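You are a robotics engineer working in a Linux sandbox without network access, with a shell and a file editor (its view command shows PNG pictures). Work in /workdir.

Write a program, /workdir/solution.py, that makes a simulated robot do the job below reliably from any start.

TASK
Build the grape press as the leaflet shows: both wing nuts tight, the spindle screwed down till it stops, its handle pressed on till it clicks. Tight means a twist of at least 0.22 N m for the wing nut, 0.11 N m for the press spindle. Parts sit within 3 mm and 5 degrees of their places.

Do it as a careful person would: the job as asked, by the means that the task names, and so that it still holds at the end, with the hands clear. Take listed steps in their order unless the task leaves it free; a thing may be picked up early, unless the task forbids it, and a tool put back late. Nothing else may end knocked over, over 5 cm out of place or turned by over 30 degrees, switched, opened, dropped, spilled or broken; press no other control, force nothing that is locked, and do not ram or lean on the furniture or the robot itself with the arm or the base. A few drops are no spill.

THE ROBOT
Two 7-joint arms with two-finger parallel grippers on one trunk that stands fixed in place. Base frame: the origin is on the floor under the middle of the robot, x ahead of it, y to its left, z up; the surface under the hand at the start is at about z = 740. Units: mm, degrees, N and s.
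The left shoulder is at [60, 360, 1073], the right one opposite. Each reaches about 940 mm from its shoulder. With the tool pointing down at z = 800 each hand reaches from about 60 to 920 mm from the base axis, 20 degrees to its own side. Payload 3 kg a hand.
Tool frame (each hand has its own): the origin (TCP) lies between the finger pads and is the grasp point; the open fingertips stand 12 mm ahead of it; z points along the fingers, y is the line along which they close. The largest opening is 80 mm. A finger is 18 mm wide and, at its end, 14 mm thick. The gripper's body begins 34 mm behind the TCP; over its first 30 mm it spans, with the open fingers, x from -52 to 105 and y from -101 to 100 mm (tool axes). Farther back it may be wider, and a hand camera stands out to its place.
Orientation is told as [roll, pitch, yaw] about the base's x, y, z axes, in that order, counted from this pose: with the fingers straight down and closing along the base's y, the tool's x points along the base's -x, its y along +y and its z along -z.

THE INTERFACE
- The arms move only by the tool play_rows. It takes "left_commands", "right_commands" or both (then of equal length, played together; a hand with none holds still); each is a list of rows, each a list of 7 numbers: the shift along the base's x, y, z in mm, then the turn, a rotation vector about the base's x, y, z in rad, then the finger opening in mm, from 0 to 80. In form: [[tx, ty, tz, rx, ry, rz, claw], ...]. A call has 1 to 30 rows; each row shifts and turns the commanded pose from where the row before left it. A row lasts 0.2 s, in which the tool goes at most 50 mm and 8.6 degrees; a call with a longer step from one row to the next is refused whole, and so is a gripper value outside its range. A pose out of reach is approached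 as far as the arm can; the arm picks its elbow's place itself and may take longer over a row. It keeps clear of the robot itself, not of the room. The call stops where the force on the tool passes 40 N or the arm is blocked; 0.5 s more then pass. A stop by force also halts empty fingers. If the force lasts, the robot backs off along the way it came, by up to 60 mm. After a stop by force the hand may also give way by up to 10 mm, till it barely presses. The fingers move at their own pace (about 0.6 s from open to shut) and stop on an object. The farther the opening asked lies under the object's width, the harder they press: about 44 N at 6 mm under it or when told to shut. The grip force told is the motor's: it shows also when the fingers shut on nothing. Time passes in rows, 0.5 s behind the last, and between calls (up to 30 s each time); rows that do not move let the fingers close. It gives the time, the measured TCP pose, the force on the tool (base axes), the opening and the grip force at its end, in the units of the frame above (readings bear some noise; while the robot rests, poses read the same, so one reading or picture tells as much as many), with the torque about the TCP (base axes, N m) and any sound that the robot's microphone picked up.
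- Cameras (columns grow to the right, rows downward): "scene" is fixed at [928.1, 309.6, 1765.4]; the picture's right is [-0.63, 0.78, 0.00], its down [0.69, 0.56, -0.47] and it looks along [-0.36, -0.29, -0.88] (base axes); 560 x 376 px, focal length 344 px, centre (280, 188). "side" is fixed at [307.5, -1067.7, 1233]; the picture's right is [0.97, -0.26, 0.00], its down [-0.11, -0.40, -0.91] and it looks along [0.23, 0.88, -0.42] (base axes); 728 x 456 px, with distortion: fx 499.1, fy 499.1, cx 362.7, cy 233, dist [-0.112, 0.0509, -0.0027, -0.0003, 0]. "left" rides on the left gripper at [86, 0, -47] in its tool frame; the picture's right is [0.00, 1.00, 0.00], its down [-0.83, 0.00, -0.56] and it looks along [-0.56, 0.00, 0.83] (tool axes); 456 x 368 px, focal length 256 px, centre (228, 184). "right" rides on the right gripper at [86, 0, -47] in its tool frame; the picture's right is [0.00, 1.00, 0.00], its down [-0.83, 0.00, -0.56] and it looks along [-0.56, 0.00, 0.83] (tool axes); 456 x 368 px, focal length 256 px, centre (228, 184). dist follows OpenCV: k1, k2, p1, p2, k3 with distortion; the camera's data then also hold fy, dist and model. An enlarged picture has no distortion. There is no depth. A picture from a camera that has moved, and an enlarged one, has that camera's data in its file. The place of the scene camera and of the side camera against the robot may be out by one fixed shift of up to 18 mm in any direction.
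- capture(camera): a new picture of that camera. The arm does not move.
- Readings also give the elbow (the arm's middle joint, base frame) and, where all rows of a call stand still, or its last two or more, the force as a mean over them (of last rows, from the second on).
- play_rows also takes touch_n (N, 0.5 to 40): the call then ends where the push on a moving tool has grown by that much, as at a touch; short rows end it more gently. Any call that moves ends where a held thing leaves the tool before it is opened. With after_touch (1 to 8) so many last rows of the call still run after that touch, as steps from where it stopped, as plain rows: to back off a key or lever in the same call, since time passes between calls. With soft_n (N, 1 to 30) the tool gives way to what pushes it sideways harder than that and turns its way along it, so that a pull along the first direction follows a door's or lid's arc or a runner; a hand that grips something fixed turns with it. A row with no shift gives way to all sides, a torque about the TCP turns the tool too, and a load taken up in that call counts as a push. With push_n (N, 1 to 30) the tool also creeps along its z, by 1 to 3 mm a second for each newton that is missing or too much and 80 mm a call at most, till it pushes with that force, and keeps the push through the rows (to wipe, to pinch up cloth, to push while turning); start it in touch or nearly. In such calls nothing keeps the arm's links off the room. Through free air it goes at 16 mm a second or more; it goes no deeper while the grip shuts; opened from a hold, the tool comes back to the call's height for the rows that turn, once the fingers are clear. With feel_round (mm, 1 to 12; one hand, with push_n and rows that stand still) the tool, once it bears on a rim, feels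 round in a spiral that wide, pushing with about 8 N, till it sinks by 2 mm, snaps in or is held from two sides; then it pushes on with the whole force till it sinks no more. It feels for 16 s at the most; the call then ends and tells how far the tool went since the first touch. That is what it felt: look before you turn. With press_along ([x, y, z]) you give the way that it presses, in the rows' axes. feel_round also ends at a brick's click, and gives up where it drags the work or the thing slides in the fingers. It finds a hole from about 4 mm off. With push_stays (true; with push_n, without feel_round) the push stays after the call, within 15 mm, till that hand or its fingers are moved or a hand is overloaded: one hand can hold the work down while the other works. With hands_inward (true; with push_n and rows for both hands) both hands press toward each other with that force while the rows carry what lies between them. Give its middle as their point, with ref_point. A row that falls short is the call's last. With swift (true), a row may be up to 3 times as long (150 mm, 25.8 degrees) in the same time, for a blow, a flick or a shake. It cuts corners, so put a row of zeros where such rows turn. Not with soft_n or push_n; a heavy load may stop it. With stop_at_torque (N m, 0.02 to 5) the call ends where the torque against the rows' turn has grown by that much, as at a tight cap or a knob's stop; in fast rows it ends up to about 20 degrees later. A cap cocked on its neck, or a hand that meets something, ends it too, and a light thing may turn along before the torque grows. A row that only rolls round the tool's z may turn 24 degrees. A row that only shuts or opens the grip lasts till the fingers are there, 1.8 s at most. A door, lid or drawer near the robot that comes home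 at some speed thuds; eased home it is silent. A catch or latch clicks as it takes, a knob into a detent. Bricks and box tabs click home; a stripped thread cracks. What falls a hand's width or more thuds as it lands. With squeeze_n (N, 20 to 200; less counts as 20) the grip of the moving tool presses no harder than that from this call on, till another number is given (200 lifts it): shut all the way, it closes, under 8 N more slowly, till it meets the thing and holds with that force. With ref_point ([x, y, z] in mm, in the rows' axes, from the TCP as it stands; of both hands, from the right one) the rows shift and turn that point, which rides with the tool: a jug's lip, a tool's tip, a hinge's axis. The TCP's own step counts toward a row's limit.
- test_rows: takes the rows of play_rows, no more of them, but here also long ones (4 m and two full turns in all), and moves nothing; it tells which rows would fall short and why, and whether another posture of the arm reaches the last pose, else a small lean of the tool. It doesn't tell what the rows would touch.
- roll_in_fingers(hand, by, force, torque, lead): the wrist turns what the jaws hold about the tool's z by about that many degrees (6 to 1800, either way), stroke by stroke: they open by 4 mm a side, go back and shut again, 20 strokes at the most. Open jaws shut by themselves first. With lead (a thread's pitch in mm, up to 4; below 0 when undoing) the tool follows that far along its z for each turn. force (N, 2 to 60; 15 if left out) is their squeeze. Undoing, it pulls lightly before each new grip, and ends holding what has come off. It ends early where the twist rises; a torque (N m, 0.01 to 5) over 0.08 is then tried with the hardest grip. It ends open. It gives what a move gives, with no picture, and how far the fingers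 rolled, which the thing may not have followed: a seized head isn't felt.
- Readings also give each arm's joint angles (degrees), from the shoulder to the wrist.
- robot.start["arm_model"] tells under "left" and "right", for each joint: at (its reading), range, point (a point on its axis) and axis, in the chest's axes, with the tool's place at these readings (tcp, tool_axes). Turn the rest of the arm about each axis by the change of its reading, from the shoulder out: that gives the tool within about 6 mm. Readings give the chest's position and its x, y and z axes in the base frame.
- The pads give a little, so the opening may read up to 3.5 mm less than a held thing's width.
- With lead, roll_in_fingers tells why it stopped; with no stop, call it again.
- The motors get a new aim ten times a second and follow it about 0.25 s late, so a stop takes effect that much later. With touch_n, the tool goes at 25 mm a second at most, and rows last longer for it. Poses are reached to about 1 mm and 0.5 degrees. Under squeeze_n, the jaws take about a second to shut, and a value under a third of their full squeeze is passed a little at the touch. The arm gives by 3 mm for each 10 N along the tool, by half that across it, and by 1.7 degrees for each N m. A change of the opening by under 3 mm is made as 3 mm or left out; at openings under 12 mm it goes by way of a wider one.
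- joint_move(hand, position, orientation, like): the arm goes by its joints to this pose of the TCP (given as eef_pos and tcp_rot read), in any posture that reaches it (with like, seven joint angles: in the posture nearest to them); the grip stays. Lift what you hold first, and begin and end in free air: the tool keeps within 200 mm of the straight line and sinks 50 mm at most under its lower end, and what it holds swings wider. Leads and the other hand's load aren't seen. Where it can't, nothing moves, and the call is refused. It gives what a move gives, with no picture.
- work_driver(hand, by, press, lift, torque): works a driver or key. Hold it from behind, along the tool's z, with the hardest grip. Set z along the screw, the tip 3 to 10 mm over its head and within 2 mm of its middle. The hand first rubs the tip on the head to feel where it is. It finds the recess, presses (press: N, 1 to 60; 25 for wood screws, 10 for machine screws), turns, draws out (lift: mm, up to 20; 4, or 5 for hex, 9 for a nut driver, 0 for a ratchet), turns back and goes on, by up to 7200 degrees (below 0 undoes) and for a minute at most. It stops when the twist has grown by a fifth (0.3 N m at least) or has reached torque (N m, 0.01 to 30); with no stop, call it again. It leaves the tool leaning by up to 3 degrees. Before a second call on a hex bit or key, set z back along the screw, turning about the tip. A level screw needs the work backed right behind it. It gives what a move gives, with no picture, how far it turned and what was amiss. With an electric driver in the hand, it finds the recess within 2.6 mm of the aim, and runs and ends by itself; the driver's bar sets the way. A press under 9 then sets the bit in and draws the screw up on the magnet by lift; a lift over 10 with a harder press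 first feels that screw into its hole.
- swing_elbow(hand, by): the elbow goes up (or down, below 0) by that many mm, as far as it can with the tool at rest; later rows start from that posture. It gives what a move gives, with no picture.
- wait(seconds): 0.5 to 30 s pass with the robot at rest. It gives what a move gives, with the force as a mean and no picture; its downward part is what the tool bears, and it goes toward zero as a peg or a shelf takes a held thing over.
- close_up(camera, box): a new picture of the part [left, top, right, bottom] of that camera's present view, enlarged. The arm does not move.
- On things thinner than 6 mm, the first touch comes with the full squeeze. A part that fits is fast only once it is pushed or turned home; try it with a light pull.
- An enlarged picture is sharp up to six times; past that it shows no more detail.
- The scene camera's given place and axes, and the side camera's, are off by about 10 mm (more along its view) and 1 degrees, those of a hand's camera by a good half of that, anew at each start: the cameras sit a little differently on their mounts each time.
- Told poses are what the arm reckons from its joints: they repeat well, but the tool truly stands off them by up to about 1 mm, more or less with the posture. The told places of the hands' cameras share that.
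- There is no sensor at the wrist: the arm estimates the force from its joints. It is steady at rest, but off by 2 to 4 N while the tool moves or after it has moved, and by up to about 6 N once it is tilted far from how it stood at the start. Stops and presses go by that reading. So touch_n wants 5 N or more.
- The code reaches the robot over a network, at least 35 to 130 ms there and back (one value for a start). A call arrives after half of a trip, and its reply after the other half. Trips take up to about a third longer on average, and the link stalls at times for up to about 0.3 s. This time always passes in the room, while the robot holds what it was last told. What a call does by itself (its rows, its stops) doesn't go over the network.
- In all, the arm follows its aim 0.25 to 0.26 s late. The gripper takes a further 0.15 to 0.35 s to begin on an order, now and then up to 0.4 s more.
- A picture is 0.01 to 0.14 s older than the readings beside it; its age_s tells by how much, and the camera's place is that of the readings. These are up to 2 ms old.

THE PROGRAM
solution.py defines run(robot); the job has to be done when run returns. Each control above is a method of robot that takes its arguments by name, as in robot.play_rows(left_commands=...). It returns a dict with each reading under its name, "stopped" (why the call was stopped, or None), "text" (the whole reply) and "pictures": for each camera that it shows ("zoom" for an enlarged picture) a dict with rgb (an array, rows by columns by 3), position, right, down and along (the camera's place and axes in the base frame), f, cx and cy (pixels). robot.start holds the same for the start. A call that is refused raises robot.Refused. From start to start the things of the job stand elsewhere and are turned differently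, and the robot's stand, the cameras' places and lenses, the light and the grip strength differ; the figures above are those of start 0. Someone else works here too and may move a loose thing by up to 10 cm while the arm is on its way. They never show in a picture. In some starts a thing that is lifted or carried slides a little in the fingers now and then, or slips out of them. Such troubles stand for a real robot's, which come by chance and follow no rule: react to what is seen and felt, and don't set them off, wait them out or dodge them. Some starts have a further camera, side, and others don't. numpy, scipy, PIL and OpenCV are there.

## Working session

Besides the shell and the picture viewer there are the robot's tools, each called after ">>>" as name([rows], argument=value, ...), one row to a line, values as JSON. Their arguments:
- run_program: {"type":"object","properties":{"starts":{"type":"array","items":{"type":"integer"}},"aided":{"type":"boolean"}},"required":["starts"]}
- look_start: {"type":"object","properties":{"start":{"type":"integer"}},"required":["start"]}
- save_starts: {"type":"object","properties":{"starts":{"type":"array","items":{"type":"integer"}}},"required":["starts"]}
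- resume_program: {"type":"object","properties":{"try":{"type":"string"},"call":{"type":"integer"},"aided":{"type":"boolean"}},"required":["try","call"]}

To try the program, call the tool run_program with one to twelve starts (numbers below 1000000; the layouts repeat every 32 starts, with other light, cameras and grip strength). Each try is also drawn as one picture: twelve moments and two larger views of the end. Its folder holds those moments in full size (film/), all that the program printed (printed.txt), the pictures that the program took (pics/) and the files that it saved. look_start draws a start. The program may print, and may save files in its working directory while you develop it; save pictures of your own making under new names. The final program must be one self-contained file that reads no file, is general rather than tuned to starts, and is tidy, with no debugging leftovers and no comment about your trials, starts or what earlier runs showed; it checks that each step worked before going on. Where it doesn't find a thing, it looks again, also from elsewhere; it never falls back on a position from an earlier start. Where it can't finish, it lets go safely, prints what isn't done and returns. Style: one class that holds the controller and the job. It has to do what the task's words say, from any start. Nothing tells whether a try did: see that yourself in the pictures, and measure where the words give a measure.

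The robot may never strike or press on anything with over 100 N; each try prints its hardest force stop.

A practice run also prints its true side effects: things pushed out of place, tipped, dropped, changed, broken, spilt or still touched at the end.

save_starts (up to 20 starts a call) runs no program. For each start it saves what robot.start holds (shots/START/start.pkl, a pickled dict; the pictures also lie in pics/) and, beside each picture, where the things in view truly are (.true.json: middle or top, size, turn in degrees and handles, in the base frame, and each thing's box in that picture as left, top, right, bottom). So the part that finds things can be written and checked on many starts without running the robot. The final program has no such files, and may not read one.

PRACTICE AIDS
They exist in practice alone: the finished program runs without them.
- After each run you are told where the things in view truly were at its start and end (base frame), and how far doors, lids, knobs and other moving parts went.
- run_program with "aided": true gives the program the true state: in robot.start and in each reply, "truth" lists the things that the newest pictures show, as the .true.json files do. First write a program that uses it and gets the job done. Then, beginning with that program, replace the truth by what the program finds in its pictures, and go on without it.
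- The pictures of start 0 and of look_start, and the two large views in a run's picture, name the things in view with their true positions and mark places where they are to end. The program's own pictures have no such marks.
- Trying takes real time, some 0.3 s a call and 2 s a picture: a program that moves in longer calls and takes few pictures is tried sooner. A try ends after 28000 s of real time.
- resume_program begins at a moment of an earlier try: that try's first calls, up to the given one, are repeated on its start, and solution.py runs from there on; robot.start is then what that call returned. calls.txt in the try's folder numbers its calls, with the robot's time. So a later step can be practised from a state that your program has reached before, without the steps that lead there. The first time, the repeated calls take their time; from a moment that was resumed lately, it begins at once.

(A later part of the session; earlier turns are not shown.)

View /workdir/tmp/end039.png

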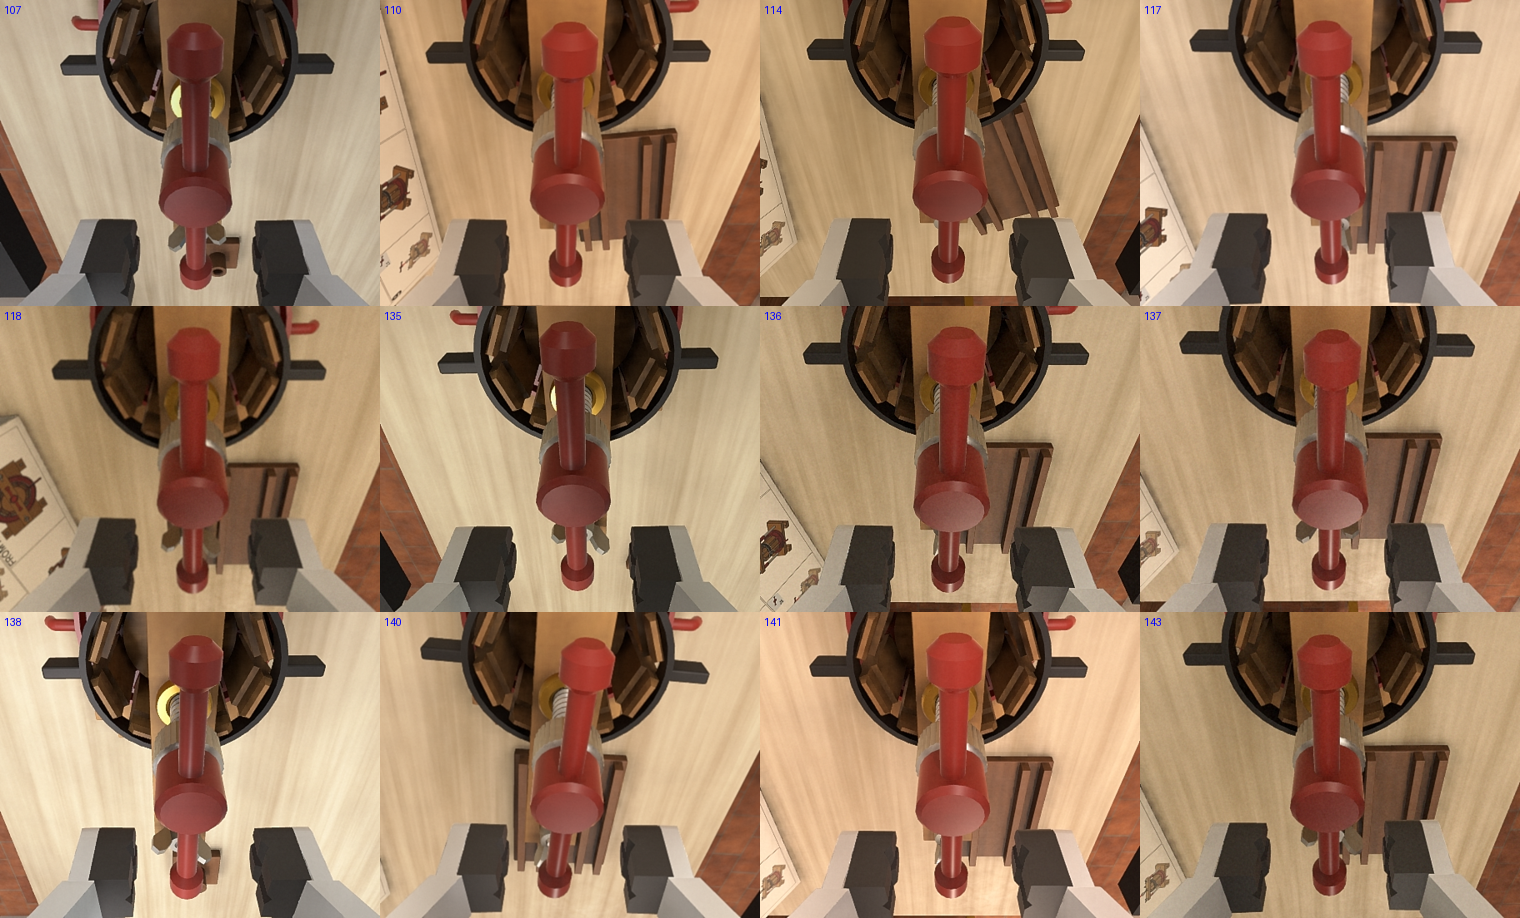

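View /workdir/tmp/before039_0.png

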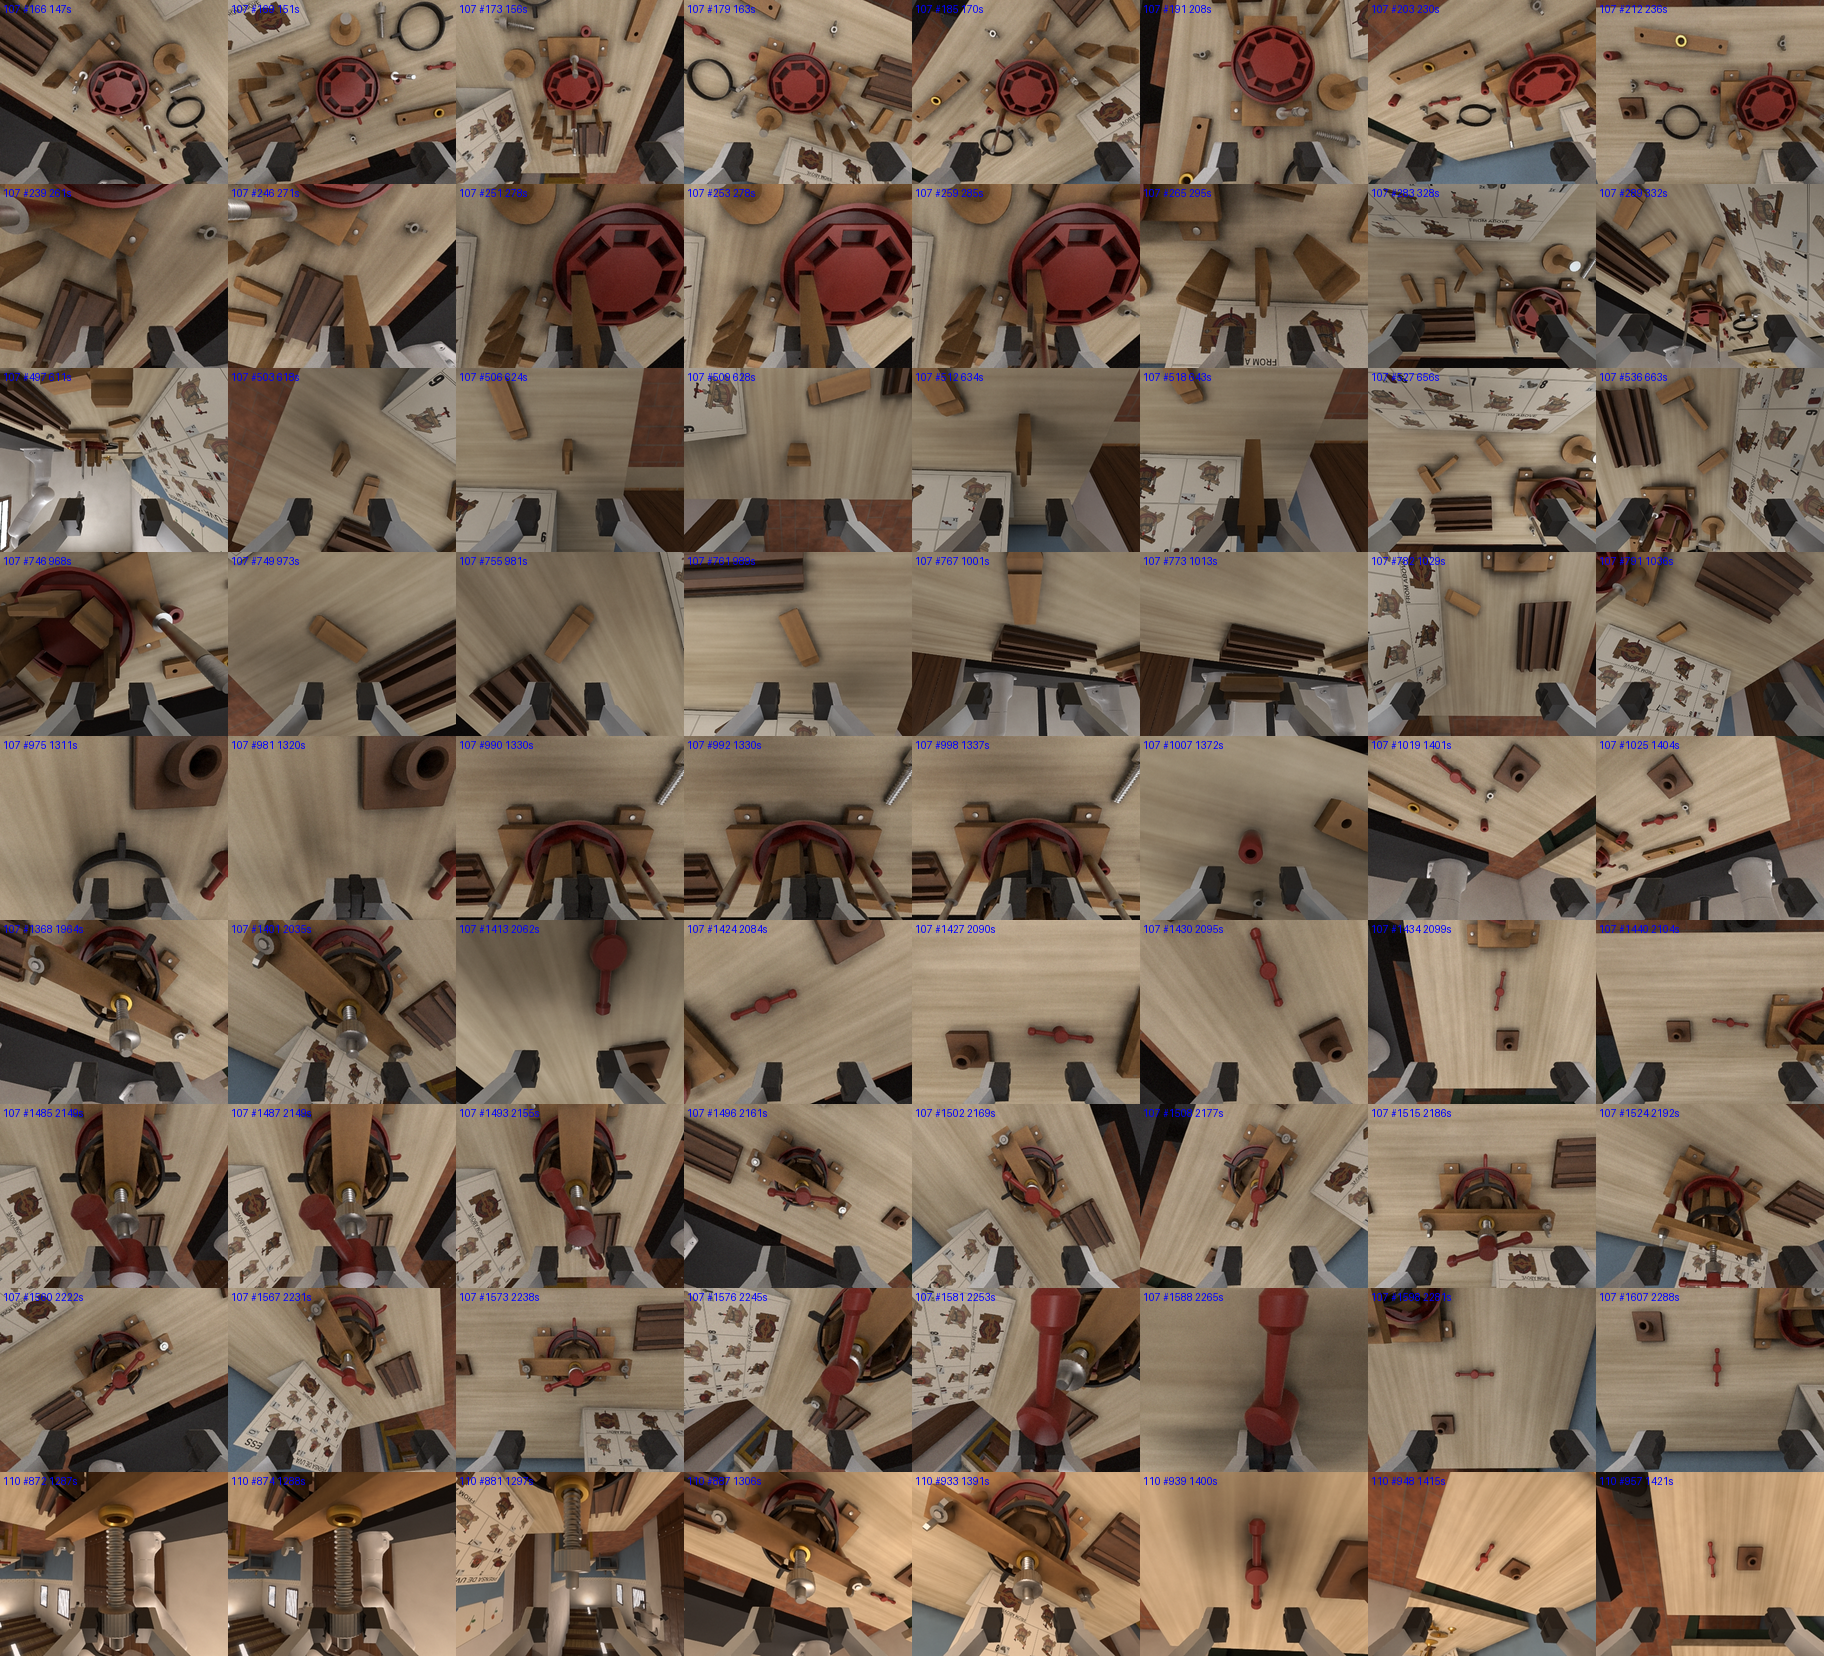

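View /workdir/tmp/before039_1.png

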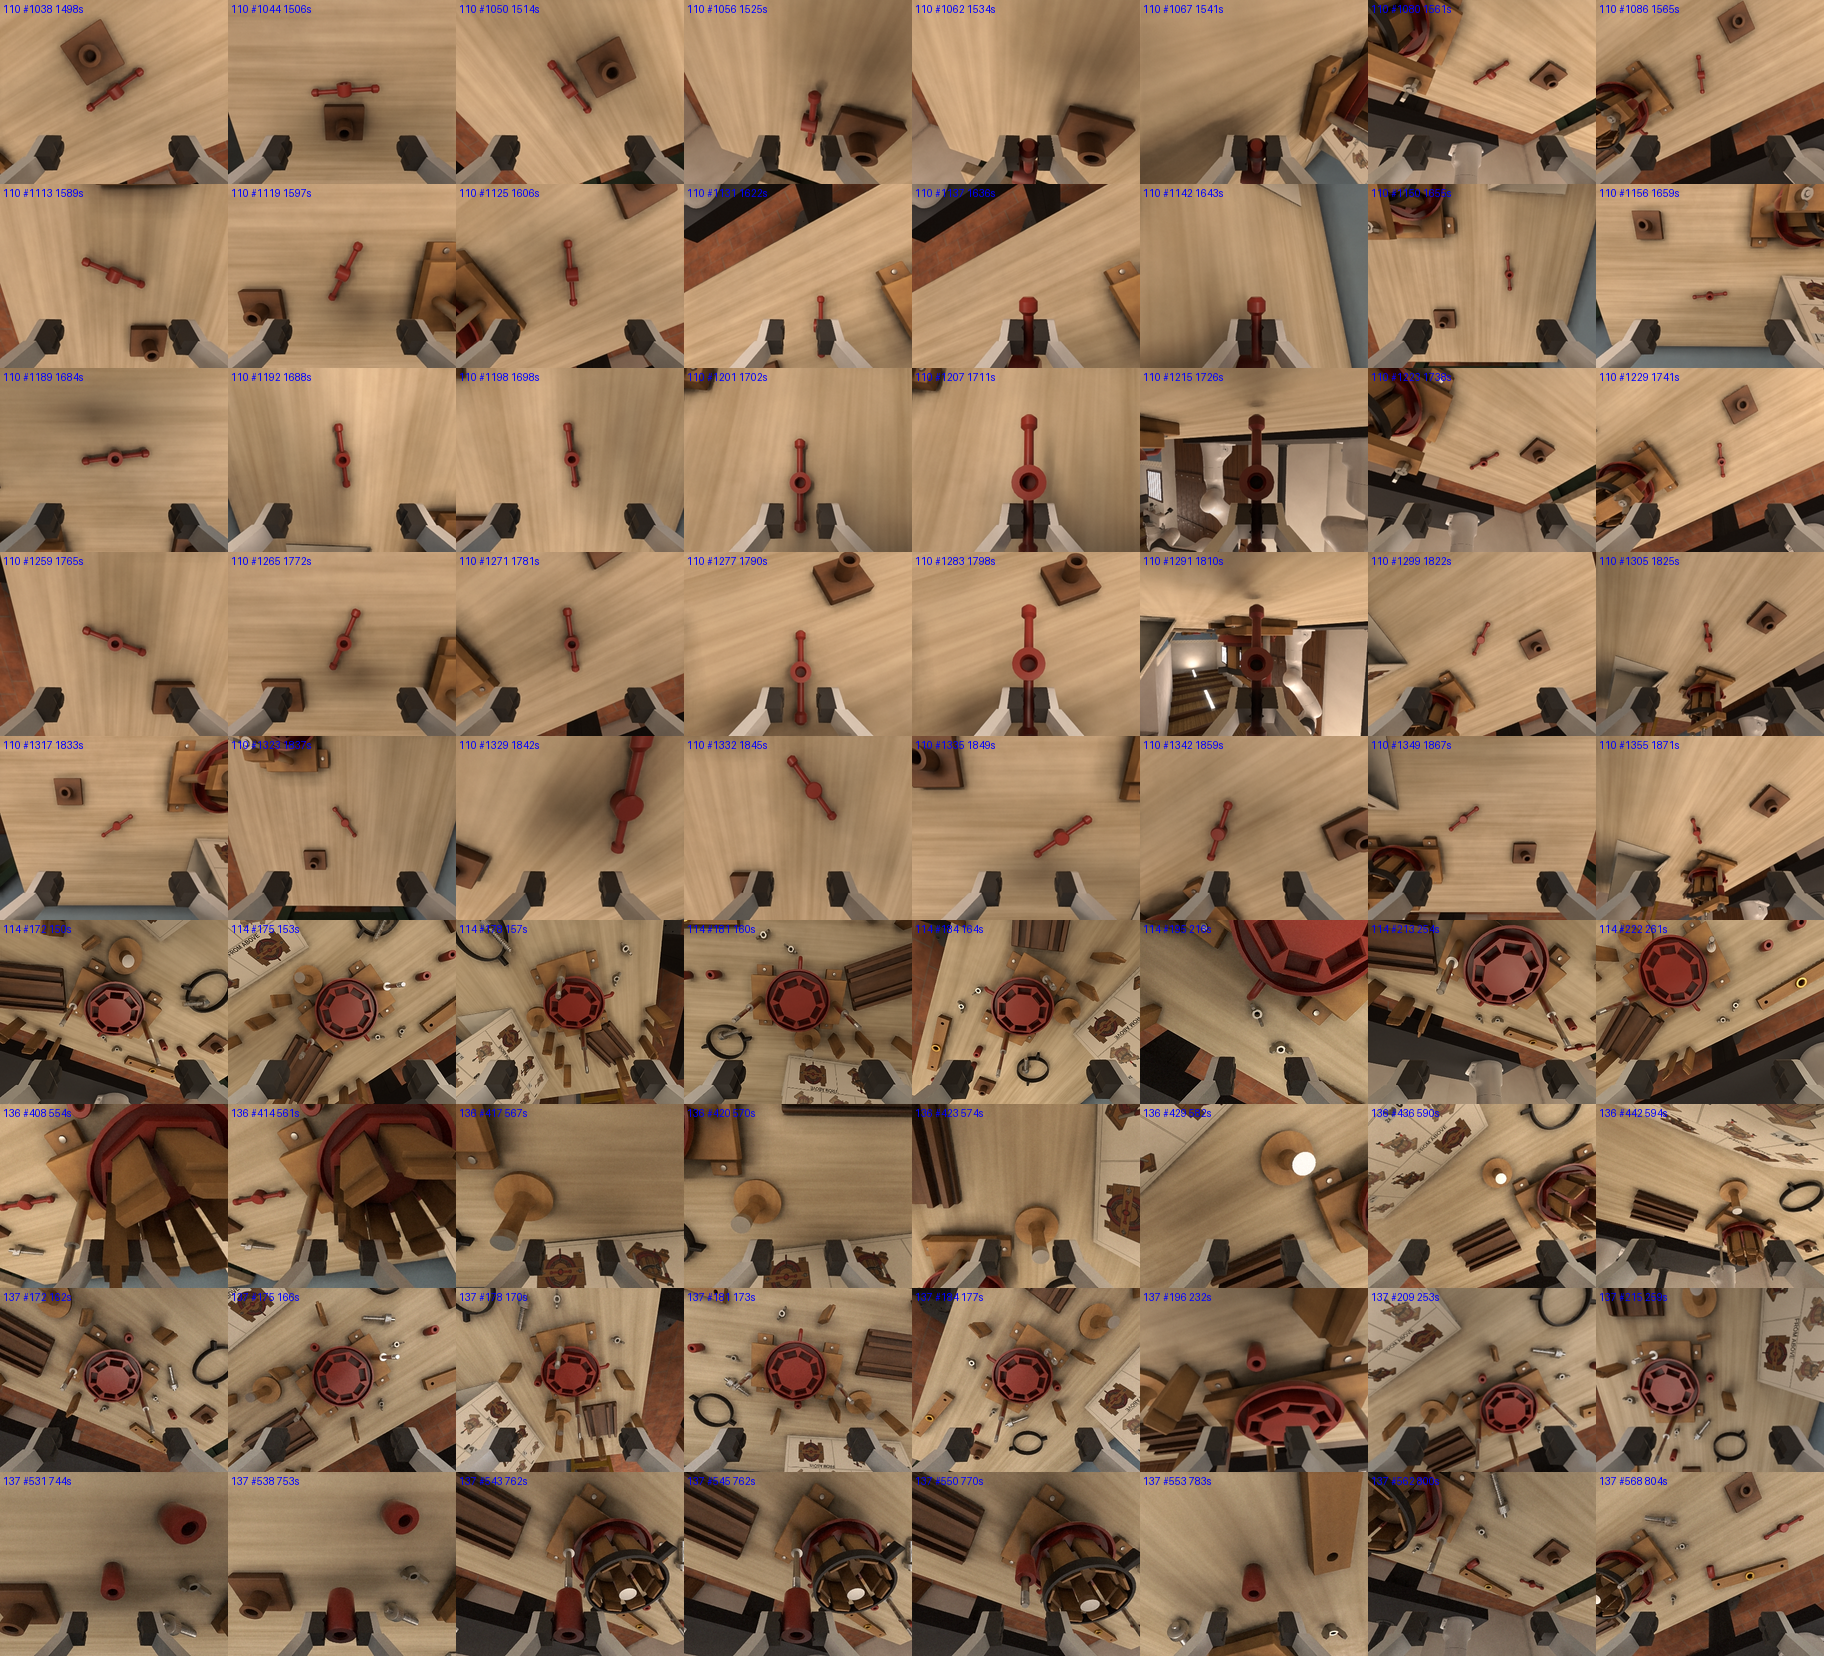

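View /workdir/tmp/before039_2.png

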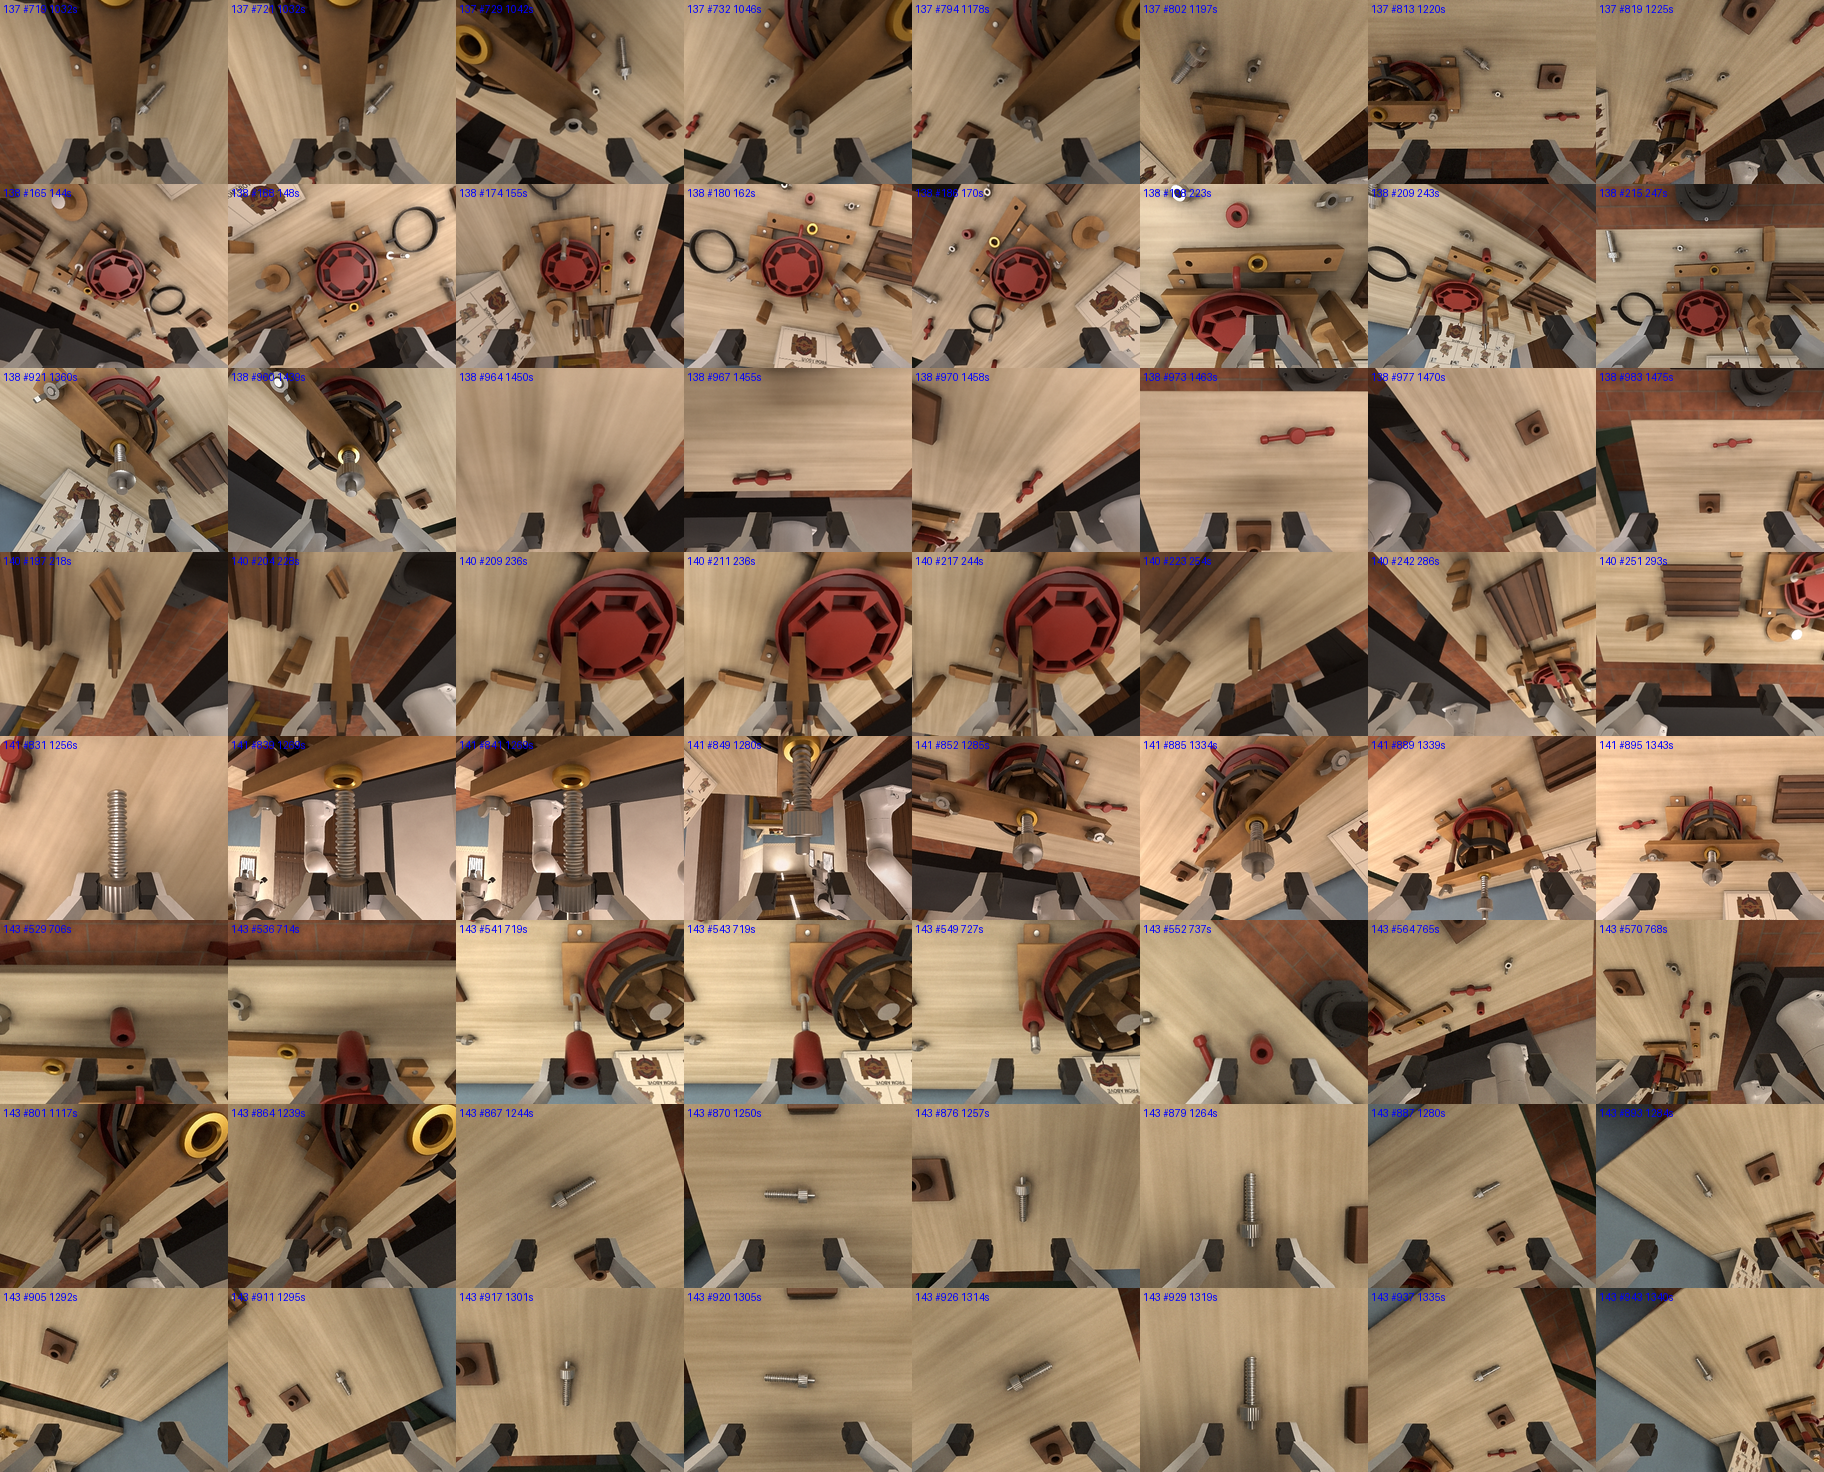

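View /workdir/runs/039_start114/film.png

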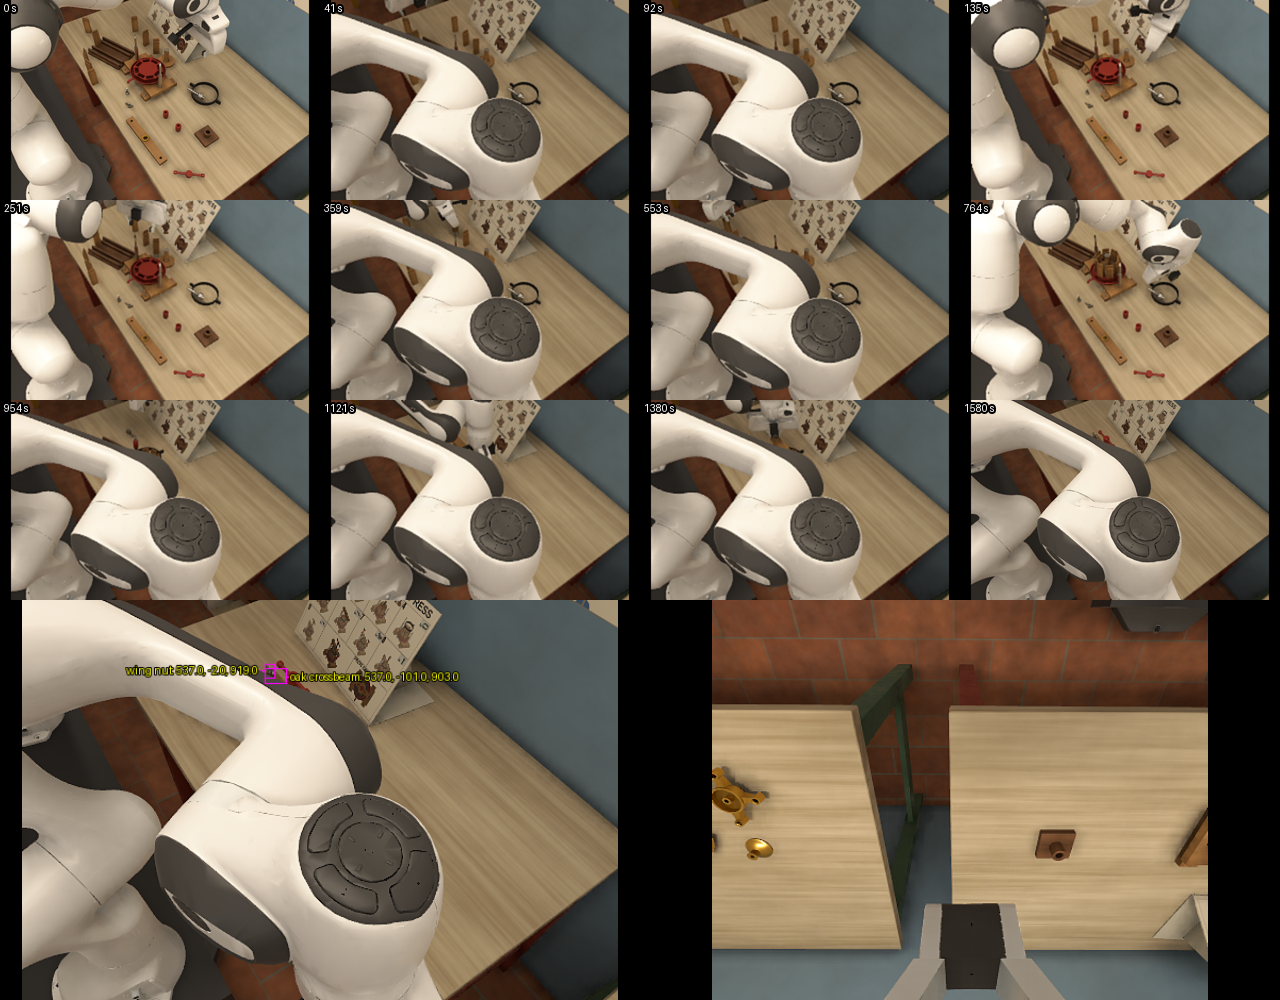

